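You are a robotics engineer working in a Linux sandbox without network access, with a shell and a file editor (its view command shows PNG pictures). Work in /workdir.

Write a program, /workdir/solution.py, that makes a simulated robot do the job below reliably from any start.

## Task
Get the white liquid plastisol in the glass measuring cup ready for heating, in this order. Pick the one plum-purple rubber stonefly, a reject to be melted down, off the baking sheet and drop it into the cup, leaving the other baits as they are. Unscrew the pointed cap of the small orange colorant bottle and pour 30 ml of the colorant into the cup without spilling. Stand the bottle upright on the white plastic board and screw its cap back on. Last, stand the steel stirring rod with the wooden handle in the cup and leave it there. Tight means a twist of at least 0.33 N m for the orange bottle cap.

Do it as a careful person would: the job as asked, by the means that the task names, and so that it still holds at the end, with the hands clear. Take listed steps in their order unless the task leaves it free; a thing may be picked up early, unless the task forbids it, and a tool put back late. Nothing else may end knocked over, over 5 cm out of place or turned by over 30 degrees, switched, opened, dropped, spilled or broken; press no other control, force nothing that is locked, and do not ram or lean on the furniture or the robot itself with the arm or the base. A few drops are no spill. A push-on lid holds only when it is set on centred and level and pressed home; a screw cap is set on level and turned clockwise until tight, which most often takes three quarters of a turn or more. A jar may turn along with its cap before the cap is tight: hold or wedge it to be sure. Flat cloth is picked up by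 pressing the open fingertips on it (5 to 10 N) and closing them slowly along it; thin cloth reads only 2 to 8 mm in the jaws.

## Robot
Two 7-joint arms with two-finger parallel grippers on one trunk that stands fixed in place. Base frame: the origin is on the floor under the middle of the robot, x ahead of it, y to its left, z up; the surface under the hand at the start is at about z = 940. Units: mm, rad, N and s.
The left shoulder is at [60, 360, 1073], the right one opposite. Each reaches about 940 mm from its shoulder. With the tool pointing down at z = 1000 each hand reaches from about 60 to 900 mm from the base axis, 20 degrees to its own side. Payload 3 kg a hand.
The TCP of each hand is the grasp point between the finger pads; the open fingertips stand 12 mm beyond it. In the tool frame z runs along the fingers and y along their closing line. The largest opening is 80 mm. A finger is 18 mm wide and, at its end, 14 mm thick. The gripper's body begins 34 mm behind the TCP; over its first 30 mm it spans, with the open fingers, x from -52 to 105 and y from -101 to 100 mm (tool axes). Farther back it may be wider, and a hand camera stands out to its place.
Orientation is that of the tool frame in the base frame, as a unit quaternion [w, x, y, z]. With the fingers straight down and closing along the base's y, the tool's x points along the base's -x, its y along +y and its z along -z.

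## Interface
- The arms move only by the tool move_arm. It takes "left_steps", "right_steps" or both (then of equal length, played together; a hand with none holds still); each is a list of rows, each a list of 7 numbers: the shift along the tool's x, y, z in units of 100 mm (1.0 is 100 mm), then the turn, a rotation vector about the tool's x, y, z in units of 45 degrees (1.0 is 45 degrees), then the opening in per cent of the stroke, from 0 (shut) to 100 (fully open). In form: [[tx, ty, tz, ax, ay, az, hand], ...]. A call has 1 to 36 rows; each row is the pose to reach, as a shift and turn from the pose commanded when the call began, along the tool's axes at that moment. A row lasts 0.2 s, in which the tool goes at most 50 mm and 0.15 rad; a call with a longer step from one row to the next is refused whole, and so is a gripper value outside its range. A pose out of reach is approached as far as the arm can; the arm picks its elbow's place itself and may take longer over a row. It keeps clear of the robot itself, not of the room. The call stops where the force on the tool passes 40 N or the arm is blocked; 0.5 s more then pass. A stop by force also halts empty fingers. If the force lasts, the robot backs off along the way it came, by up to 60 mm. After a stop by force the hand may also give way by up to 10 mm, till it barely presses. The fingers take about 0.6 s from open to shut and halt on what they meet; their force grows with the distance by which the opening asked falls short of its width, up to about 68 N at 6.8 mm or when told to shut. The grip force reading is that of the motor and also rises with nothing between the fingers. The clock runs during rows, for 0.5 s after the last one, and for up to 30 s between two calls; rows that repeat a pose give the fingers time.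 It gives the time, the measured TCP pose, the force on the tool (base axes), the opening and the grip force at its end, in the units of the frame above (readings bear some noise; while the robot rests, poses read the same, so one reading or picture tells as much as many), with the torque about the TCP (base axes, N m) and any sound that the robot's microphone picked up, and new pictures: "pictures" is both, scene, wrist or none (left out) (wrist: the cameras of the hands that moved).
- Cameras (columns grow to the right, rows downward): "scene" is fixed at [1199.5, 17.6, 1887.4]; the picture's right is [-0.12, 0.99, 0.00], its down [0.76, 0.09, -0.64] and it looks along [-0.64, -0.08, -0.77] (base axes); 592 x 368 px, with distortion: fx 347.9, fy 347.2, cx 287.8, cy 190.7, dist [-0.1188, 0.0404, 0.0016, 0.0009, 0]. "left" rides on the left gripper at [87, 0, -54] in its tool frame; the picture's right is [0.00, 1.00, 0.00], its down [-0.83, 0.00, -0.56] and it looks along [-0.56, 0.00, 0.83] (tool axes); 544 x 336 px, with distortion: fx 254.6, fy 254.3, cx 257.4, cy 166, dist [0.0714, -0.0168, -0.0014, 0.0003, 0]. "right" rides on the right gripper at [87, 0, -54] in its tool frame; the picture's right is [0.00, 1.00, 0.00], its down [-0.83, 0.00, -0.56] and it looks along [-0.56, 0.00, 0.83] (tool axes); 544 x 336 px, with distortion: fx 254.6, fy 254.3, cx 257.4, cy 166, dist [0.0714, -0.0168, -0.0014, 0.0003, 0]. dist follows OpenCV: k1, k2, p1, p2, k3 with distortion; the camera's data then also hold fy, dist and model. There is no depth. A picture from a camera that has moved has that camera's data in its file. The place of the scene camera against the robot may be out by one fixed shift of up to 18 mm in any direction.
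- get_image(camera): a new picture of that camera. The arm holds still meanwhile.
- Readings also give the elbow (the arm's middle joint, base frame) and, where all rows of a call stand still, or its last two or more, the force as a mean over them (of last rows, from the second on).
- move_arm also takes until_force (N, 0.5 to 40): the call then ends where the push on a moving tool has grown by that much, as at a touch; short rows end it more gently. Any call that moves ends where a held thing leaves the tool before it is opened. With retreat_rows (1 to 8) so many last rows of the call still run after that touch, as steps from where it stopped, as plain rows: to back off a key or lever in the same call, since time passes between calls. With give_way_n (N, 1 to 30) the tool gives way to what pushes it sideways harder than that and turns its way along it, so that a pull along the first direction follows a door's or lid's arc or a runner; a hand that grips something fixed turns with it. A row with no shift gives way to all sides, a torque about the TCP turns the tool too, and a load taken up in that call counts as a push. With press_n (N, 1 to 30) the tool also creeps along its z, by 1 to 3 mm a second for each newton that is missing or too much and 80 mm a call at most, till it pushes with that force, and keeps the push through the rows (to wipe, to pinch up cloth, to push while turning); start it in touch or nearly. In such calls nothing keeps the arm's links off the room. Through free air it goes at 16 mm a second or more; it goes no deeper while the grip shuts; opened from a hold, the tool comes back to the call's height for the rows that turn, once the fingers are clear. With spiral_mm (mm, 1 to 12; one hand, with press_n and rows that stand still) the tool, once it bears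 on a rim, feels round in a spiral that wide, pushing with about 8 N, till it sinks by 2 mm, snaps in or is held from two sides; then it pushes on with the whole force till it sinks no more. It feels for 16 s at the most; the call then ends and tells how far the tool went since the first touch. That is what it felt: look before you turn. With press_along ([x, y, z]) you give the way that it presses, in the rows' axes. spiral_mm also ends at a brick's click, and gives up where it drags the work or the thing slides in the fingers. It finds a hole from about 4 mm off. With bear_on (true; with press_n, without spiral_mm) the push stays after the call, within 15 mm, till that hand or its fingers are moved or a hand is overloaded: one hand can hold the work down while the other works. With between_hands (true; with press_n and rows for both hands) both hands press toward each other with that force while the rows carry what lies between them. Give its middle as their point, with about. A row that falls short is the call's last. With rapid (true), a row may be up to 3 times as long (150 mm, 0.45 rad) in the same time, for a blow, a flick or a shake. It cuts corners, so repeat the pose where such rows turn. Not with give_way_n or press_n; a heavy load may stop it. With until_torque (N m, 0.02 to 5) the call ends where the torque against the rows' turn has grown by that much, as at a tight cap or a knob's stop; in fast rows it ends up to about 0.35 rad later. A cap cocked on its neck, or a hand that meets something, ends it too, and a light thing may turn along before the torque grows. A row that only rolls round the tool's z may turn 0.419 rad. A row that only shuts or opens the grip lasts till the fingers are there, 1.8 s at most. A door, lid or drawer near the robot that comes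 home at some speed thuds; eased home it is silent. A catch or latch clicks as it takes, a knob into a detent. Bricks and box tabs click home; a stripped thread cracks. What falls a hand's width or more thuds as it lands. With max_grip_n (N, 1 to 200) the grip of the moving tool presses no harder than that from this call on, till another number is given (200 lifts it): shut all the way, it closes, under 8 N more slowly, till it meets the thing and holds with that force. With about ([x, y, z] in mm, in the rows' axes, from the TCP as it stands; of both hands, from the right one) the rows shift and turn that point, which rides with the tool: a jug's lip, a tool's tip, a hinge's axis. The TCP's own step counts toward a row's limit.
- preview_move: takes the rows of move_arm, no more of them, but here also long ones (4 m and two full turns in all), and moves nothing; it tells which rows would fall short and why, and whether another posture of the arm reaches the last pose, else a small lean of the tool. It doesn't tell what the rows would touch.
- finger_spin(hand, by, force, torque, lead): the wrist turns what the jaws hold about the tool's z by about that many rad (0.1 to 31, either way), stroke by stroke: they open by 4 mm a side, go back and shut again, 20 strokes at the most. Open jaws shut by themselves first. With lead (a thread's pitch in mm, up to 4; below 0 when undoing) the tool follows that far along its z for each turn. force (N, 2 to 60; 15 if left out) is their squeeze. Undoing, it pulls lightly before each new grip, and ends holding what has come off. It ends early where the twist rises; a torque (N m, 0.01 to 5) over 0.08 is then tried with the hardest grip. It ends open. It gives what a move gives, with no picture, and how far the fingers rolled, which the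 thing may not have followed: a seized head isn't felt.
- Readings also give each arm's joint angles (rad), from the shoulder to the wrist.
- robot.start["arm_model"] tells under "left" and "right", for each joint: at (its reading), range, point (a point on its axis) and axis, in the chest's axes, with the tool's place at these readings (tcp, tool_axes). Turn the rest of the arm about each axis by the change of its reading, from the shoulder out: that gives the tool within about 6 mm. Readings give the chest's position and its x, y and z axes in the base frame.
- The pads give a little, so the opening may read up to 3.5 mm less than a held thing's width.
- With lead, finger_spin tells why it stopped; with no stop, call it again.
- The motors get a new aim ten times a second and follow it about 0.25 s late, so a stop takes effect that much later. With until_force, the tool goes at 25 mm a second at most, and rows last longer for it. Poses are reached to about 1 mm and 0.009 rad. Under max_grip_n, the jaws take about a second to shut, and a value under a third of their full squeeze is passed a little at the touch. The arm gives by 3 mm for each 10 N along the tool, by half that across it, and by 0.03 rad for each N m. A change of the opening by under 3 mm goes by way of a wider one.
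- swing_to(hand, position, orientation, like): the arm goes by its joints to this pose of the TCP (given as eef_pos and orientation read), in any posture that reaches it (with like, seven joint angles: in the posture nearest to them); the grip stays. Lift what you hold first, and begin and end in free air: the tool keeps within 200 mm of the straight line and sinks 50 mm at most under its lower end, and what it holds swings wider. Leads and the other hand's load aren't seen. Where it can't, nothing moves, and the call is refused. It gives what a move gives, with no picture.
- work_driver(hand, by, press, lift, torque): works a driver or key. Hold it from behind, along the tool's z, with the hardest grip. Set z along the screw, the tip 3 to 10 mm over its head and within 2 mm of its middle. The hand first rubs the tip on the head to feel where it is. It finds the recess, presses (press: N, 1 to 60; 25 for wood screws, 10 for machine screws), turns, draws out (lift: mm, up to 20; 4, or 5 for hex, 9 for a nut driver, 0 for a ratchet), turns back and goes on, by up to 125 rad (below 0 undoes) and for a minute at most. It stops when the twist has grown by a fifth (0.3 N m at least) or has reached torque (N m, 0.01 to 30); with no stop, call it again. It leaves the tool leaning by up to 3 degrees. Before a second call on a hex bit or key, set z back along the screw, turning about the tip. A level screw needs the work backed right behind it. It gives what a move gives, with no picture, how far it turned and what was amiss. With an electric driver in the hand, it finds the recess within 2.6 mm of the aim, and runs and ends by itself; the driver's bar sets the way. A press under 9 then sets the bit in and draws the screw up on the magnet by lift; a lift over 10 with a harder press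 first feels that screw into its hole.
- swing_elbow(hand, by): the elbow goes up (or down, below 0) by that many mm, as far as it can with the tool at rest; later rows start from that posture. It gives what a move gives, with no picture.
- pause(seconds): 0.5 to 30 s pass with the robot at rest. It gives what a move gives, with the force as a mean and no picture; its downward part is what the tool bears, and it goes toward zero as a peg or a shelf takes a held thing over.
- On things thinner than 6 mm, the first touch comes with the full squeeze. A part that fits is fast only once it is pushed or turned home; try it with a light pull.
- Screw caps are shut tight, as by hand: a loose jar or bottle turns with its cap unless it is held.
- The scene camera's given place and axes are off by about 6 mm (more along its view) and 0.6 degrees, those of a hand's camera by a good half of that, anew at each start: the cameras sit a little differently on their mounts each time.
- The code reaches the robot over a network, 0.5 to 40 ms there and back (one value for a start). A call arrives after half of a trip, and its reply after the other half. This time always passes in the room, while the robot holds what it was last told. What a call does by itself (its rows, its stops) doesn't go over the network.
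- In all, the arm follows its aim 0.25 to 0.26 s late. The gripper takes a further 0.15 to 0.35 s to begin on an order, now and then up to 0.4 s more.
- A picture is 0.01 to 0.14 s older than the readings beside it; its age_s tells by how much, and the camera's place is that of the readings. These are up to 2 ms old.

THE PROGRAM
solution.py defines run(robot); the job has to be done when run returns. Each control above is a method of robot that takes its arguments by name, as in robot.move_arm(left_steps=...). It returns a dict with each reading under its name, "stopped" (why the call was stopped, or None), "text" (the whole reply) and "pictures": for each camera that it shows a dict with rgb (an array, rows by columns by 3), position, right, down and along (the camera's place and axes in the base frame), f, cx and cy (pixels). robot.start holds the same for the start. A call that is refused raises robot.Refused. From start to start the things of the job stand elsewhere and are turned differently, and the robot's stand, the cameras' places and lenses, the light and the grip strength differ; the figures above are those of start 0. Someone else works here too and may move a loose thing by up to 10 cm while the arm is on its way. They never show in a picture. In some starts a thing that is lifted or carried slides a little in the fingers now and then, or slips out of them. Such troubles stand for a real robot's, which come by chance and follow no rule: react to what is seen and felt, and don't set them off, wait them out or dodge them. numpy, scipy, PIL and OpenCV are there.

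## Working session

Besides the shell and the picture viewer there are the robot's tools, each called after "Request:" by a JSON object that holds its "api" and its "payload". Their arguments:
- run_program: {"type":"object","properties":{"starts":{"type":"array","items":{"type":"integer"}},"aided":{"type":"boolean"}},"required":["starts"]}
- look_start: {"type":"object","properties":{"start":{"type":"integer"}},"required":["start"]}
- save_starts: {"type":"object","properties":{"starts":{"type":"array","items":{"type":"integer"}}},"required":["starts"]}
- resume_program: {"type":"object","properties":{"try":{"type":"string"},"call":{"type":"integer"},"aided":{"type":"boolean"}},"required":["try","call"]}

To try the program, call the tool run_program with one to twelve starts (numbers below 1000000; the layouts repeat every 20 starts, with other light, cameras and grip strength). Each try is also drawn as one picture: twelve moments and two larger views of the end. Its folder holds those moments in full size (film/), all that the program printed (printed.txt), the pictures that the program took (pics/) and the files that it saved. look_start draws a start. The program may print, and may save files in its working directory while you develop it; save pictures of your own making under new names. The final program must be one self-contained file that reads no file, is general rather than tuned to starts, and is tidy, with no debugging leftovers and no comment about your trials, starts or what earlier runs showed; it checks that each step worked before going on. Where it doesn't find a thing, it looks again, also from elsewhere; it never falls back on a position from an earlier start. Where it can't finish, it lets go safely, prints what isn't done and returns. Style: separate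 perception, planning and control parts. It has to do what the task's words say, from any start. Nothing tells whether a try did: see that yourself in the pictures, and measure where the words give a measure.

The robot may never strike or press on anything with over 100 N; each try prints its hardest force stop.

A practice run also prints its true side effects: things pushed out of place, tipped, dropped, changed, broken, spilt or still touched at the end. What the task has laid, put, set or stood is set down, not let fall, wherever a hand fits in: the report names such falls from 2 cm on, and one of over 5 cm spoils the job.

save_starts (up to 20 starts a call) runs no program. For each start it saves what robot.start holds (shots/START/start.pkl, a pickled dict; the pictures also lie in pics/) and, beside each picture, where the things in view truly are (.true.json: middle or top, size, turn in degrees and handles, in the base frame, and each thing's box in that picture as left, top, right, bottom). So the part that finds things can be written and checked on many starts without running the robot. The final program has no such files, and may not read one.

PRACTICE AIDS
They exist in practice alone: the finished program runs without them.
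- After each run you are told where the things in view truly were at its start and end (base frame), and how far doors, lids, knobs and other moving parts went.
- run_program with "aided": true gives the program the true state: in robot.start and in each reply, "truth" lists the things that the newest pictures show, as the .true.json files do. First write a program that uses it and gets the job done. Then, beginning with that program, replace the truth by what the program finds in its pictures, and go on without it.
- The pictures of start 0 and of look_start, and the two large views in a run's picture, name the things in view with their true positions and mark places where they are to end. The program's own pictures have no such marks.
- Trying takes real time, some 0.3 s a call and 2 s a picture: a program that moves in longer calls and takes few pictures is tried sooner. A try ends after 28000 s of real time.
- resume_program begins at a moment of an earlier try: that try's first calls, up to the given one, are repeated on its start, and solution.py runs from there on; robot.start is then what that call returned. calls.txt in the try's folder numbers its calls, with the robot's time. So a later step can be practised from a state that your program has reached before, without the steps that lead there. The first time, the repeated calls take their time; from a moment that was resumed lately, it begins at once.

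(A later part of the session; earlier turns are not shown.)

View /workdir/runs/037_start219/film.png

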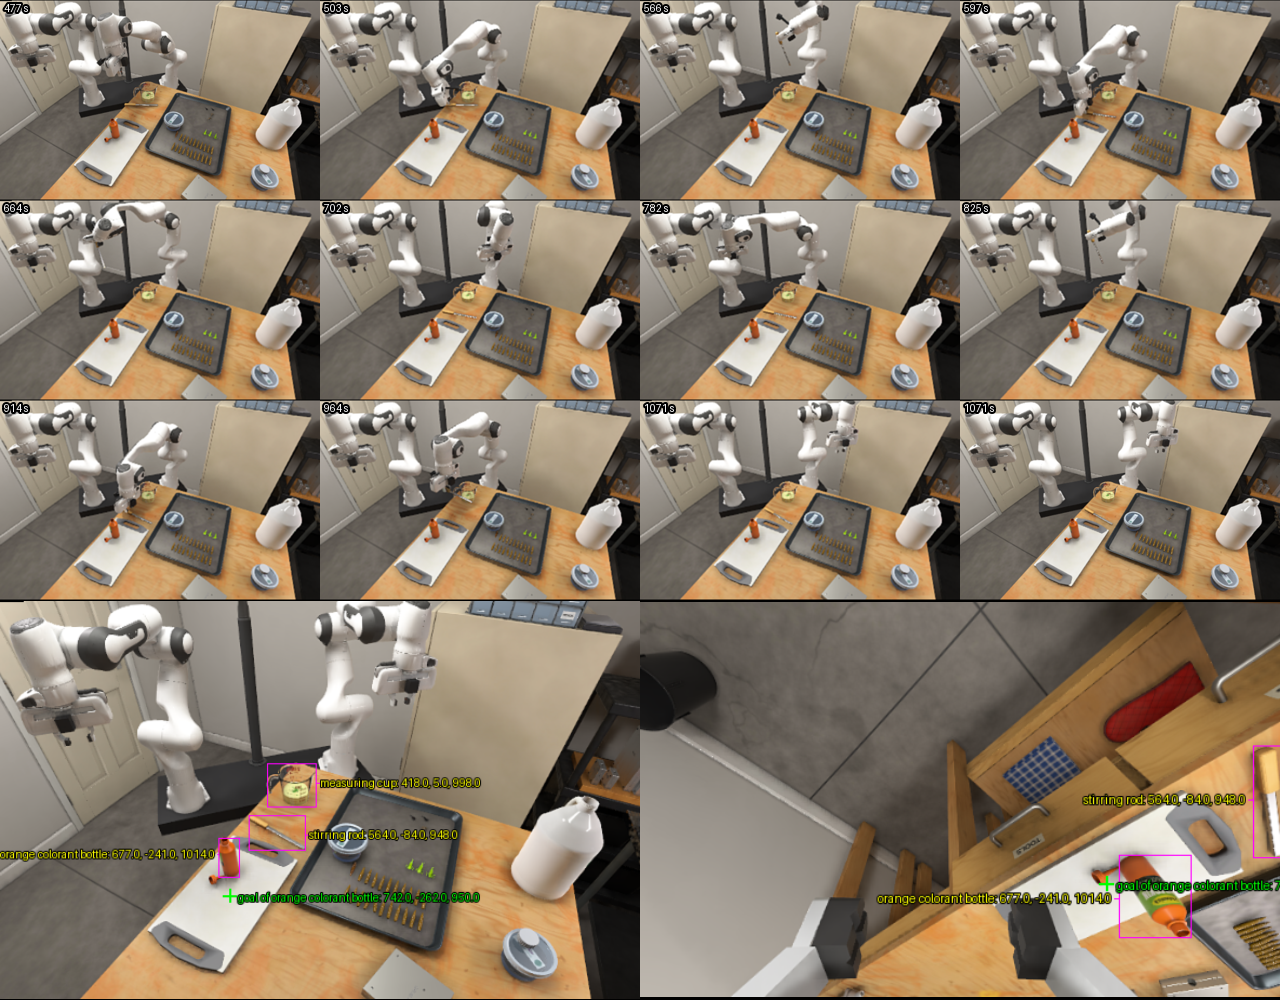

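```bash
cd /workdir; cat src/p2_plan.py
```

```text
# ========================================= Planning =========================================

TRAVEL_Z = TABLE_Z + 195.0      # a hand that points down clears all things from this height on
HANDOVER_Z = TABLE_Z + 195.0    # the height at which the left hand takes the bottle from the right
BALL_SLACK = 7.0        # the balls that cover an arm are generous and may overlap an obstacle by this much
BODY_GRIP, CAP_GRIP = 57.0, 131.0       # where the bottle is held, above its base
FLY_OPENING, TURNING_OPENING, ROD_OPENING, CAP_OPENING, WIDE_OPEN = 26.0, 32.0, 34.0, 48.0, 80.0
READY_PITCH, STEEPEST_PITCH = 75.0, 107.0       # degrees from upright: nothing runs out of the bottle yet; it runs fully
POUR_PER_ROW, POUR_LAG = 2.93, 2.5      # ml that run in each row of steep tipping, and that a pour falls short of it


@dataclass
class Pose:
    """A pose of the TCP. At yaw 0 and tilt 0 the fingers point down and close along y; tilt raises the camera."""
    position: np.ndarray
    yaw: float
    tilt: float = 0.0

    @property
    def axes(self):
        return turned([0, 0, self.yaw]) @ np.diag([-1.0, 1.0, -1.0]) @ turned([0, self.tilt, 0])

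    @classmethod
    def placing(cls, in_tool, point, yaw, tilt):
        """The pose that brings a point which rides with the tool to the given point."""
        return cls(point - cls(point, yaw, tilt).axes @ in_tool, yaw, tilt)

    def point(self, in_tool):
        return self.position + np.asarray(in_tool, float) @ self.axes.T

    def moved(self, shift):
        return Pose(self.position + shift, self.yaw, self.tilt)

    def shifted(self, in_tool):
        return Pose(self.point(in_tool), self.yaw, self.tilt)

    def at(self, z):
        return Pose(at_height(self.position, z), self.yaw, self.tilt)

    def towards(self, other, share):
        return Pose(self.position + share * (other.position - self.position),
                    self.yaw + share * (other.yaw - self.yaw), self.tilt + share * (other.tilt - self.tilt))


def camera_pose(place, yaw, tilt):
    return Pose.placing(CAMERA_IN_TOOL, np.asarray(place, float), yaw, tilt)


class ArmModel:
    """Kinematics and rough shape of one arm."""

    def __init__(self, start, side):
        model, chest = start["arm_model"][side], np.array(start["chest position"], float)
        self.side, self.mirror = side, 1 if side == "left" else -1
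        self.zero = np.array(model["at"], float)
        self.low, self.high = np.array(model["range"], float).T
        self.points, self.tcp = np.array(model["point"]) + chest, np.array(model["tcp"]) + chest
        self.directions = np.array(model["axis"]) / np.linalg.norm(model["axis"], axis=1, keepdims=True)
        self.tool_axes = np.array(model["tool_axes"], float).T

    def outward(self, point):
        """The bearing of a point from the shoulder."""
        return bearing(point - self.points[0])

    def unwound(self, yaw, point):
        """The same yaw, by whole turns nearest to the middle of the wrist's range."""
        middle = self.outward(point) + self.mirror * (self.low[6] + self.high[6]) / 2
        return middle + wrap(yaw - middle)

    def chain(self, joints):
        """TCP, tool axes, and a point and the direction of each joint's axis."""
        turn, shift, points, directions = np.eye(3), np.zeros(3), [], []
        for point, direction, angle in zip(self.points, self.directions, joints - self.zero):
            points.append(turn @ point + shift)
            directions.append(turn @ direction)
            step = cv2.Rodrigues(directions[-1] * angle)[0]
            turn, shift = step @ turn, step @ (shift - points[-1]) + points[-1]
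        return turn @ self.tcp + shift, turn @ self.tool_axes, np.array(points), np.array(directions)

    def solve(self, pose, joints=None, margin=0.08):
        """Joint angles for the pose, near the given ones or else with the elbow up; None if out of reach."""
        if joints is None:
            outward = self.outward(pose.position)
            joints = [-self.mirror * outward, 0.3, 0.0, 1.6, 0.0, 1.4, self.mirror * (pose.yaw - outward)]
        joints, axes = np.clip(joints, self.low + margin, self.high - margin), pose.axes
        for _ in range(40):
            tcp, tool_axes, points, directions = self.chain(joints)
            error = np.r_[(pose.position - tcp) / 300, cv2.Rodrigues(axes @ tool_axes.T)[0].ravel()]
            if np.abs(error).max() < 1e-3:
                return joints
            jacobian = np.vstack([np.cross(directions, tcp - points).T / 300, directions.T])
            step = jacobian.T @ np.linalg.solve(jacobian @ jacobian.T + 1e-3 * np.eye(6), error)
            joints = np.clip(joints + step * min(1.0, 0.4 / np.abs(step).max()), self.low + margin, self.high - margin)
        return None

    def reaches(self, poses, joints=None):
        """Whether the arm can pass through the poses one after the other."""
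        for pose in poses:
            joints = self.solve(pose, joints)
            if joints is None:
                return False
        return True

    def link_balls(self, joints):
        """Balls (x, y, z, radius) that cover wrist and forearm."""
        _, _, points, directions = self.chain(joints)
        wrist, side, back = points[4], -self.mirror * directions[5], self.mirror * directions[4]
        balls = [((wrist + points[6]) / 2, 50), (points[3], 75)]
        balls += [(wrist + out * side + length * back, radius) for out, length, radius in (
            (0, 0, 56), (80, 0, 56), (88, 55, 40), (80, 110, 36), (45, 165, 48), (0, 215, 58), (0, 270, 58), (0, 330, 60))]
        return np.array([[*centre, radius] for centre, radius in balls])


def hand_balls(pose, gap):
    """Balls (x, y, z, radius) that cover fingers, gripper body, camera and last link."""
    finger = (7, 4, 9), (9, -8, 11), (14, -22, 13)
    balls = [(0, side * (gap / 2 + y), z, radius) for side in (-1, 1) for y, z, radius in finger]
    balls += [(x, y, z, 16) for x in (-13, 13) for y in np.linspace(-86, 86, 11) for z in (-50, -68, -86)]
    balls += [(-33, 0, -54, 22), (87, 0, -58, 24), (55, 0, -75, 14), (0, -62, -122, 28), (0, 70, -112, 24)]
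    balls += [(0, 0, z, 44) for z in (-135, -170, -205, -245)]
    balls = np.array(balls, float)
    return np.c_[pose.point(balls[:, :3]), balls[:, 3]]


def swept_balls(model, poses, joints, gap):
    """Balls that cover the arm and its hand in each of the poses."""
    balls = [model.link_balls(joints)]
    for pose in poses:
        solved = model.solve(pose, joints)
        balls += [hand_balls(pose, gap), model.link_balls(joints if solved is None else solved)]
    return np.vstack(balls)


def post(point, radius, height):
    """An obstacle: an upright cylinder on the table."""
    return [point[0], point[1], radius, TABLE_Z + height]


def cup_posts(axis, handle):
    return [post(axis + distance * heading(handle), radius, CUP_HEIGHT)
            for distance, radius in ((0, 56), (-42, 24), (62, 10), (75, 10), (88, 10))]


def clearance(balls, posts):
    posts = np.array(posts, float).reshape(-1, 1, 4)
    beside = np.linalg.norm(balls[:, :2] - posts[..., :2], axis=2) - posts[..., 2]
    above = balls[:, 2] - posts[..., 3]
    gaps = np.hypot(np.maximum(beside, 0), np.maximum(above, 0)) + np.minimum(np.maximum(beside, above), 0)
    return float(np.min(gaps - balls[:, 3], initial=np.inf))


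def ball_gap(balls, others):
    gaps = np.linalg.norm(balls[:, None, :3] - others[:, :3], axis=2) - balls[:, 3:] - others[:, 3]
    return float(np.min(gaps, initial=np.inf))


def fingertips(pose, gap):
    return pose.point([[0, side * (gap / 2 + 7), 12] for side in (-1, 1)])


def plan_look_down(model, place, yaw):
    """Yaw and tilt, near the given yaw, with which the camera looks down from the place and the arm is not stretched."""
    def cost(way):
        joints = model.solve(camera_pose(place, *way))
        return np.inf if joints is None else abs(way[0] - yaw) - 6 * min(joints[3], 1.1) - 4 * way[1]

    yaws = model.outward(place) + model.mirror * deg(np.arange(-150, 91, 30))
    return min(product(yaws, deg([25, 10])), key=cost)


def plan_fly_grip(model, fly, posts):
    """The pose and the opening for gripping the fly, as nearly across its body as the obstacles allow; or None."""
    options, skews = [], deg([0, -10, 10, -20, 20, -32, 32, -45, 45, -60, 60, -75, 75, 90, -90])
    for flip, skew, tilt, shift in product((0, np.pi), skews, deg([0, 15, -15, 25, 35]), (0, -4, 4)):
        yaw, opening = model.unwound(fly.yaw + flip + skew, fly.point), max(FLY_OPENING, 52 * abs(np.sin(skew)))
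        height = 5 + 12 * np.cos(tilt) + 9 * abs(np.sin(tilt))
        pose = Pose(at_height(fly.point + shift * heading(yaw), TABLE_Z + height), yaw, tilt)
        room, twist = clearance(hand_balls(pose, opening), posts), abs(yaw - model.outward(fly.point))
        if room > 0:
            options.append((min(room, 10) - 14 * abs(skew) - 20 * abs(tilt) - 2 * abs(shift) - 0.5 * twist, pose, opening))
    for _, pose, opening in sorted(options, key=lambda option: -option[0]):
        if model.reaches([pose.at(TRAVEL_Z), pose]):
            return pose, opening
    return None


@dataclass
class Stand:
    """Where on the board the bottle and its loose cap are stood."""
    pose: Pose              # the left hand's level pose
    hand_side: int          # +1 or -1: the side to which its wrist is flipped as long as it holds the bottle
    balls: np.ndarray       # cover the left arm and the bottle
    cap_rest: Pose          # the right hand's pose


def board_directions(left, board):
    """Along the board toward the left shoulder, and across it toward the baking sheet."""
    toward = heading(board.yaw) * np.sign(heading(board.yaw) @ (left.points[0] - board.point))
    return toward, np.cross(toward, UP)


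def is_on_board(board, point):
    along, across = (abs((point - board.point) @ heading(board.yaw + turn)) for turn in (0, np.pi / 2))
    return along < BOARD_LENGTH / 2 - BOTTLE_RADIUS and across < BOARD_WIDTH / 2 - BOTTLE_RADIUS


def stand_room(left, pose, joints, board, posts):
    """How far the left arm stays from the obstacles, the board and the sheet's rim when it holds the bottle there."""
    hand, links = hand_balls(pose, WIDE_OPEN), left.link_balls(joints)
    low = np.vstack([hand[(hand[:, :3] - pose.position) @ pose.axes[:, 2] < -100], links])
    beside = np.maximum(BOARD_WIDTH / 2 + 5 - (low[:, :3] - board.point) @ board_directions(left, board)[1], 0)
    to_rim = np.hypot(beside, low[:, 2] - TABLE_Z - SHEET_RIM) - low[:, 3] - 3
    to_board = links[:, 2] - links[:, 3] - board.point[2]
    return min(clearance(np.vstack([hand, links]), posts), to_rim.min(), to_board.min())


def first_free(model, poses, posts, other_balls, margin):
    """The first pose to which the hand can come down with that margin from the obstacles and the other arm; or None."""
    def is_clear(balls):
        return min(clearance(balls, posts), ball_gap(balls, other_balls)) > margin

    for pose in poses:
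        if is_clear(np.vstack([hand_balls(pose.moved(lift * UP), CAP_OPENING) for lift in (0, 40, 80, 120)])):
            joints = model.solve(pose)
            if joints is not None and is_clear(model.link_balls(joints)) and model.reaches([pose.at(TRAVEL_Z)], joints):
                return pose
    return None


def cap_grips(right, cap):
    """Poses for gripping the loose cap by its skirt, the better first. A lying one is taken leaning toward its tip."""
    if cap.side is None:
        yaws = right.outward(cap.point) + deg(sorted(range(-150, 151, 20), key=lambda angle: abs(angle - 120)))
        return [Pose(cap.point + 13 * UP, yaw) for yaw in yaws]
    point = cap.point + 4 * heading(cap.side) + 19 * UP
    return [Pose(point, right.unwound(cap.side + np.pi, point), tilt) for tilt in deg([-27, -15, 0, 20])]


def cap_rests(right, board):
    """Poses for standing the cap on the board, from its middle outward."""
    spots = level_grid(board.point, 120.0, 20.0, board.yaw)[3:-3].reshape(-1, 3)
    choices = [cap_grips(right, Cap(spot, None))[:5] for spot in sorted(spots, key=lambda spot: apart(spot, board.point))]
    return [pose for poses in choices if right.reaches([poses[0].at(TRAVEL_Z)]) for pose in poses]


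def cap_rightings(rest):
    """Poses at its rest in which a cap that was gripped lying is nearly upright, so that it settles on its skirt."""
    return [Pose(rest.position, yaw, deg(60)) for yaw in deg([130, 145, 160, 110, 90])]


def plan_stand(left, right, board, posts, hand_sides):
    """Where and how the left hand holds the bottle on the board, clear of all else and in the right's reach; or None."""
    toward, inward = board_directions(left, board)
    options, swings, rests = [], deg(np.arange(10, 61, 5)), cap_rests(right, board)
    for hand_side, along, across, swing in product(hand_sides, (100, 85, 58, 30), (-68, -35, 0, 35), swings):
        spot = board.point + along * toward + across * inward
        outward = left.outward(spot)
        pose = Pose(spot + BODY_GRIP * UP, outward + hand_side * (np.pi - swing), np.pi / 2)
        if clearance(hand_balls(pose, WIDE_OPEN), posts) < 0:
            continue
        joints = left.solve(pose, [-outward, 0.9, 0.0, 1.1, 2.4 * hand_side, 0.6, 0.5 * hand_side], 0.15)
        if joints is None or joints[3] < 0.75:
            continue
        room = stand_room(left, pose, joints, board, posts)
        worth = min(room, 35) + 25 * min(joints[3], 1.2) + 3 * hand_side - 0.08 * abs(across) - 0.3 * max(along - 85, 0)
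        if room > -BALL_SLACK:
            options.append((worth + 3 * min(room - 5, 0), pose, hand_side, joints))
    for _, pose, hand_side, joints in sorted(options, key=lambda option: -option[0]):
        over = at_height(pose.position, HANDOVER_Z + CAP_GRIP - BODY_GRIP + 35)
        if right.reaches([Pose(over, right.unwound(pose.yaw, over))]):
            bottle = [(*pose.point([height - BODY_GRIP, 0, 0]), BOTTLE_RADIUS) for height in range(20, 111, 15)]
            balls = np.vstack([swept_balls(left, [pose], joints, 2 * BOTTLE_RADIUS), bottle])
            cap_rest = first_free(right, rests, posts, balls, 18.0) or first_free(right, rests, posts, balls, 9.0)
            if cap_rest is not None:
                return Stand(pose, hand_side, balls, cap_rest)
    return None


def plan_level_wait(left, hand_side):
    """A pose high over the table, and its joint angles, in which the left hand is already level."""
    place = np.array([640.0, 150.0, TABLE_Z + 330])
    pose = Pose(place, left.outward(place) + hand_side * deg(145), np.pi / 2)
    return pose, left.solve(pose, [-left.outward(place), 0.4, 0.0, 1.6, 2.4 * hand_side, 0.6, 0.5 * hand_side])


def pour_pose(cup, yaw, pitch, base, axis):
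    """The pose that has the held bottle (base, axis in tool axes) tipped by pitch, its lip over the cup's middle."""
    tilt = np.pi / 2 - pitch + np.arctan2(axis[2], axis[0])
    lip = base + MOUTH_HEIGHT * axis + MOUTH_RADIUS * np.cross(axis, [0, 1, 0])
    pose = Pose.placing(lip, cup, yaw, tilt)
    lowest = min(pose.point(base + height * axis)[2] for height in (0, 100)) - BOTTLE_RADIUS * np.sin(pitch)
    return pose.moved((TABLE_Z + CUP_HEIGHT + 20 - lowest) * UP)


def plan_tipping(volume):
    """The bottle's pitch in degrees, row by row, that pours so many ml. Tipped steeply, it runs at an even rate."""
    start, rate = 92.5, 7.0
    middle = (volume + POUR_LAG) / POUR_PER_ROW / 2 + (start - READY_PITCH) / rate
    rows = np.arange(1, np.ceil(2 * middle) + 2)
    return np.clip(READY_PITCH + rate * (middle - np.abs(rows - middle)), READY_PITCH, STEEPEST_PITCH)


def plan_gauge(right, cup, handle, posts, left_balls):
    """A pose in which the right camera sees the liquid from the side while the left hand pours, or None."""
    best, most = None, -np.inf
    for side, distance in product(deg(np.arange(-130, 21, 10)), (200, 230)):
        place = cup + distance * heading(side) + (LIQUID_HEIGHT + 75) * UP
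        pose = camera_pose(place, right.unwound(side + np.pi, place), deg(-35))
        joints = right.solve(pose)
        if joints is None or joints[3] > 2.55 or joints[5] < 0.6:
            continue
        balls = np.vstack([hand_balls(pose, 0), hand_balls(pose.moved(100 * UP), 0), right.link_balls(joints)])
        room = min(clearance(balls, posts), ball_gap(balls, left_balls) - 15)
        worth = min(room, 20) + 30 * min(abs(wrap(side - handle)), deg(50)) - 0.2 * distance - 3 * abs(side - deg(-60))
        if room > 5 and worth > most:
            best, most = pose, worth
    return best


def rod_path(cup, yaw, rod, grip):
    """Poses of the hand that has gripped the rod: high over the cup, just over it, deep in it, and leaning near the rim."""
    tip = (at_height(rod.point + ROD_STEEL * heading(rod.yaw), TABLE_Z + 4) - grip.position) @ grip.axes
    butt = (at_height(rod.point - ROD_HANDLE * heading(rod.yaw), TABLE_Z + ROD_AXIS_HEIGHT) - grip.position) @ grip.axes
    upright = np.pi / 2 + np.arctan2(butt[2] - tip[2], butt[0] - tip[0])
    stages = (0, CUP_HEIGHT + 45, 25), (0, CUP_HEIGHT + 10, 15), (8, CUP_FLOOR + 36, 17), (20, CUP_FLOOR + 12, 29)
    return [Pose.placing(tip, cup + offset * heading(yaw) + height * UP, yaw, upright - deg(lean))
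            for offset, height, lean in stages]


def plan_rod_entry(model, cup, handle, rod, grip):
    """The path on which the gripped rod goes into the cup, or None."""
    for swing in deg([95, 80, 104, 60, 45, -80]):
        yaw = model.outward(cup) + model.mirror * swing
        path = rod_path(cup, yaw, rod, grip)
        if abs(wrap(yaw - handle)) > deg(24) and model.reaches([Pose(path[0].position, yaw)] + path):
            return path
    return None


def rod_grip(model, rod, ahead, flip=0.0, tilt=0.0):
    """The pose for gripping the lying rod so far ahead of the joint of handle and steel."""
    point = at_height(rod.point + ahead * heading(rod.yaw), TABLE_Z + 15)
    return Pose(point, model.unwound(rod.yaw + flip, point), tilt)


def rod_room(grip, posts):
    return min(clearance(hand_balls(grip.moved(lift * UP), ROD_OPENING), posts) for lift in (0, 25, 50, 75))


def clearest_rod_grip(model, rod, ways, posts, free_table):
    """Of the ways (cost, ahead, flip, tilt) to grip the rod, the best with room for the hand; or None."""
    options = []
    for cost, *way in ways:
        grip = rod_grip(model, rod, *way)
        room, for_fingers = rod_room(grip, posts), free_table(fingertips(grip, ROD_OPENING)).min()
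        if room >= 0:
            options.append((cost - min(room, 15) - 0.5 * min(for_fingers, 12), grip, way))
    for _, grip, way in sorted(options, key=lambda option: option[0]):
        if model.reaches([grip.at(TRAVEL_Z), grip]):
            return way
    return None


HANDLE_WAYS = [(0.15 * abs(back - 42) + 10 * abs(tilt - deg(8)), -back, 0.0, -tilt)
               for back, tilt in product((42, 32, 52, 60, 22), deg([8, 0, 15, 22]))]
SHIFTING_WAYS = [(0.03 * abs(ahead - 60) + 0.1 * flip + 15 * abs(tilt), ahead, flip, tilt)
                 for ahead, flip, tilt in product((-62, -45, -25, *range(20, 141, 15)), (0.0, np.pi), deg([0, 22, -22]))]


def plan_rod_place(model, rod, way, posts, free_table):
    """Where the rod, gripped in that way, can be laid so that its handle is free; or None."""
    def room(pose):
        return min(clearance(hand_balls(pose, ROD_OPENING), posts), free_table(fingertips(pose, ROD_OPENING)).min() - 5)

    options, grip, joints = [], rod_grip(model, rod, *way), level_grid(rod.point, 420.0, 20.0).reshape(-1, 3)
    for yaw in deg(np.arange(-180, 180, 20)):
        line = np.arange(-ROD_HANDLE, ROD_STEEL + 1, 10.0)[:, None] * heading(yaw)
        margins = free_table(joints[:, None] + line).min(axis=1)
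        for joint, margin in zip(joints[margins > 12], margins[margins > 12]):
            laid = Lying(joint, yaw)
            grips = rod_grip(model, laid, *way), rod_grip(model, laid, -42)
            least = min(margin, *map(room, grips))
            if least > 5:
                cost = 3 * abs(grips[0].yaw - grip.yaw) + 0.02 * apart(joint, rod.point) - min(least, 30)
                options.append((cost, laid, grips))
    for _, laid, grips in sorted(options, key=lambda option: option[0])[:40]:
        if all(model.reaches([pose.at(TRAVEL_Z), pose]) for pose in grips):
            return laid
    return None
```

```bash
cd /workdir; ls runs/037_start219/pics | head -30; grep -n "cap \[" runs/034_start219/log.txt | tail -5 | cut -c1-250; grep -n "spin\|=== step" runs/034_start219/log.txt | cut -c1-200; sed -n 195,210p runs/034_start219/calls.txt | cut -c1-200
```

```text
243_left.json
243_left.png
245_left.json
245_left.png
247_left.json
247_left.png
249_left.json
249_left.png
269_left.json
269_left.png
282_left.json
282_left.png
287_left.json
287_left.png
289_left.json
289_left.png
292_left.json
292_left.png
295_left.json
295_left.png
297_left.json
297_left.png
299_left.json
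299_left.png
303_left.json
303_left.png
305_left.json
305_left.png
307_left.json
307_left.png
313:[253 536s 1250]   pic left gap 0.0 fly [415  20 950] y48 t0 | cup [418   5 998] y82 t0 | bottle [ 677 -244 1014] y-74 t0 | board [ 746 -260  950] y-45 t0 | rod [469 -37 948] y70 t0 | cap [ 677 -244 1091] y8 t0
317:[257 545s 1267]   pic left gap 0.0 fly [415  20 950] y48 t0 | cup [418   5 998] y82 t0 | bottle [ 677 -244 1014] y-74 t0 | board [ 746 -260  950] y-45 t0 | rod [469 -37 948] y70 t0 | cap [ 677 -244 1091] y8 t0
320:[259 547s 1272]   pic left gap 0.0 fly [415  20 950] y48 t0 | cup [418   5 998] y82 t0 | bottle [ 677 -244 1014] y-74 t0 | board [ 746 -260  950] y-45 t0 | rod [469 -37 948] y70 t0 | cap [ 677 -244 1091] y8 t0
323:[261 551s 1281]   pic left gap 0.0 fly [415  20 950] y48 t0 | cup [418   5 998] y82 t0 | bottle [ 677 -244 1014] y-74 t0 | board [ 746 -260  950] y-45 t0 | rod [469 -37 948] y70 t0 | cap [ 677 -244 1091] y8 t0
324:[263 553s 1285]   pic left gap 0.0 fly [415  20 950] y48 t0 | cup [418   5 998] y82 t0 | bottle [ 677 -244 1014] y-74 t0 | board [ 746 -260  950] y-45 t0 | rod [469 -37 948] y70 t0 | cap [ 677 -244 1091] y8 t0
1:[0 0s 0] === step survey
22:[21 36s 67] === step drop_fly
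48:[49 76s 150] === step open_bottle
168:[78 170s 352]   ! finger_spin ['fingers rolled: -7.854', 'strokes: 4', 'stopped: it has come off its thread and is still held']
169:[78 170s 352]   spin (-12.0, 40.0, 1.0) -7.854 [ 675.1 -242.3 1217.3] 23.0
178:[90 194s 430] === step pour
196:[115 243s 615] === step stand_bottle
210:[129 269s 671] === step close_bottle
225:[155 338s 878]   ! finger_spin ['fingers rolled: 4.625', 'strokes: 4', 'stopped: the twist at the wrist rose to the torque asked for']
226:[155 338s 878]   spin (14.0, 25.0, 0.5) 4.625 [ 677.1 -243.8 1082. ] 36.9
233:[169 363s 918] === step stand_rod
195 427.2 s move_arm
196 429.3 s move_arm
197 430.3 s move_arm
198 431.2 s move_arm
199 435.1 s move_arm
200 439.8 s move_arm
201 441.8 s move_arm
202 443.6 s move_arm
203 446.9 s swing_to
204 449.6 s move_arm
205 449.7 s get_image
206 452.8 s move_arm
207 452.9 s get_image
208 457.8 s move_arm
209 457.9 s get_image
210 463.0 s move_arm
```

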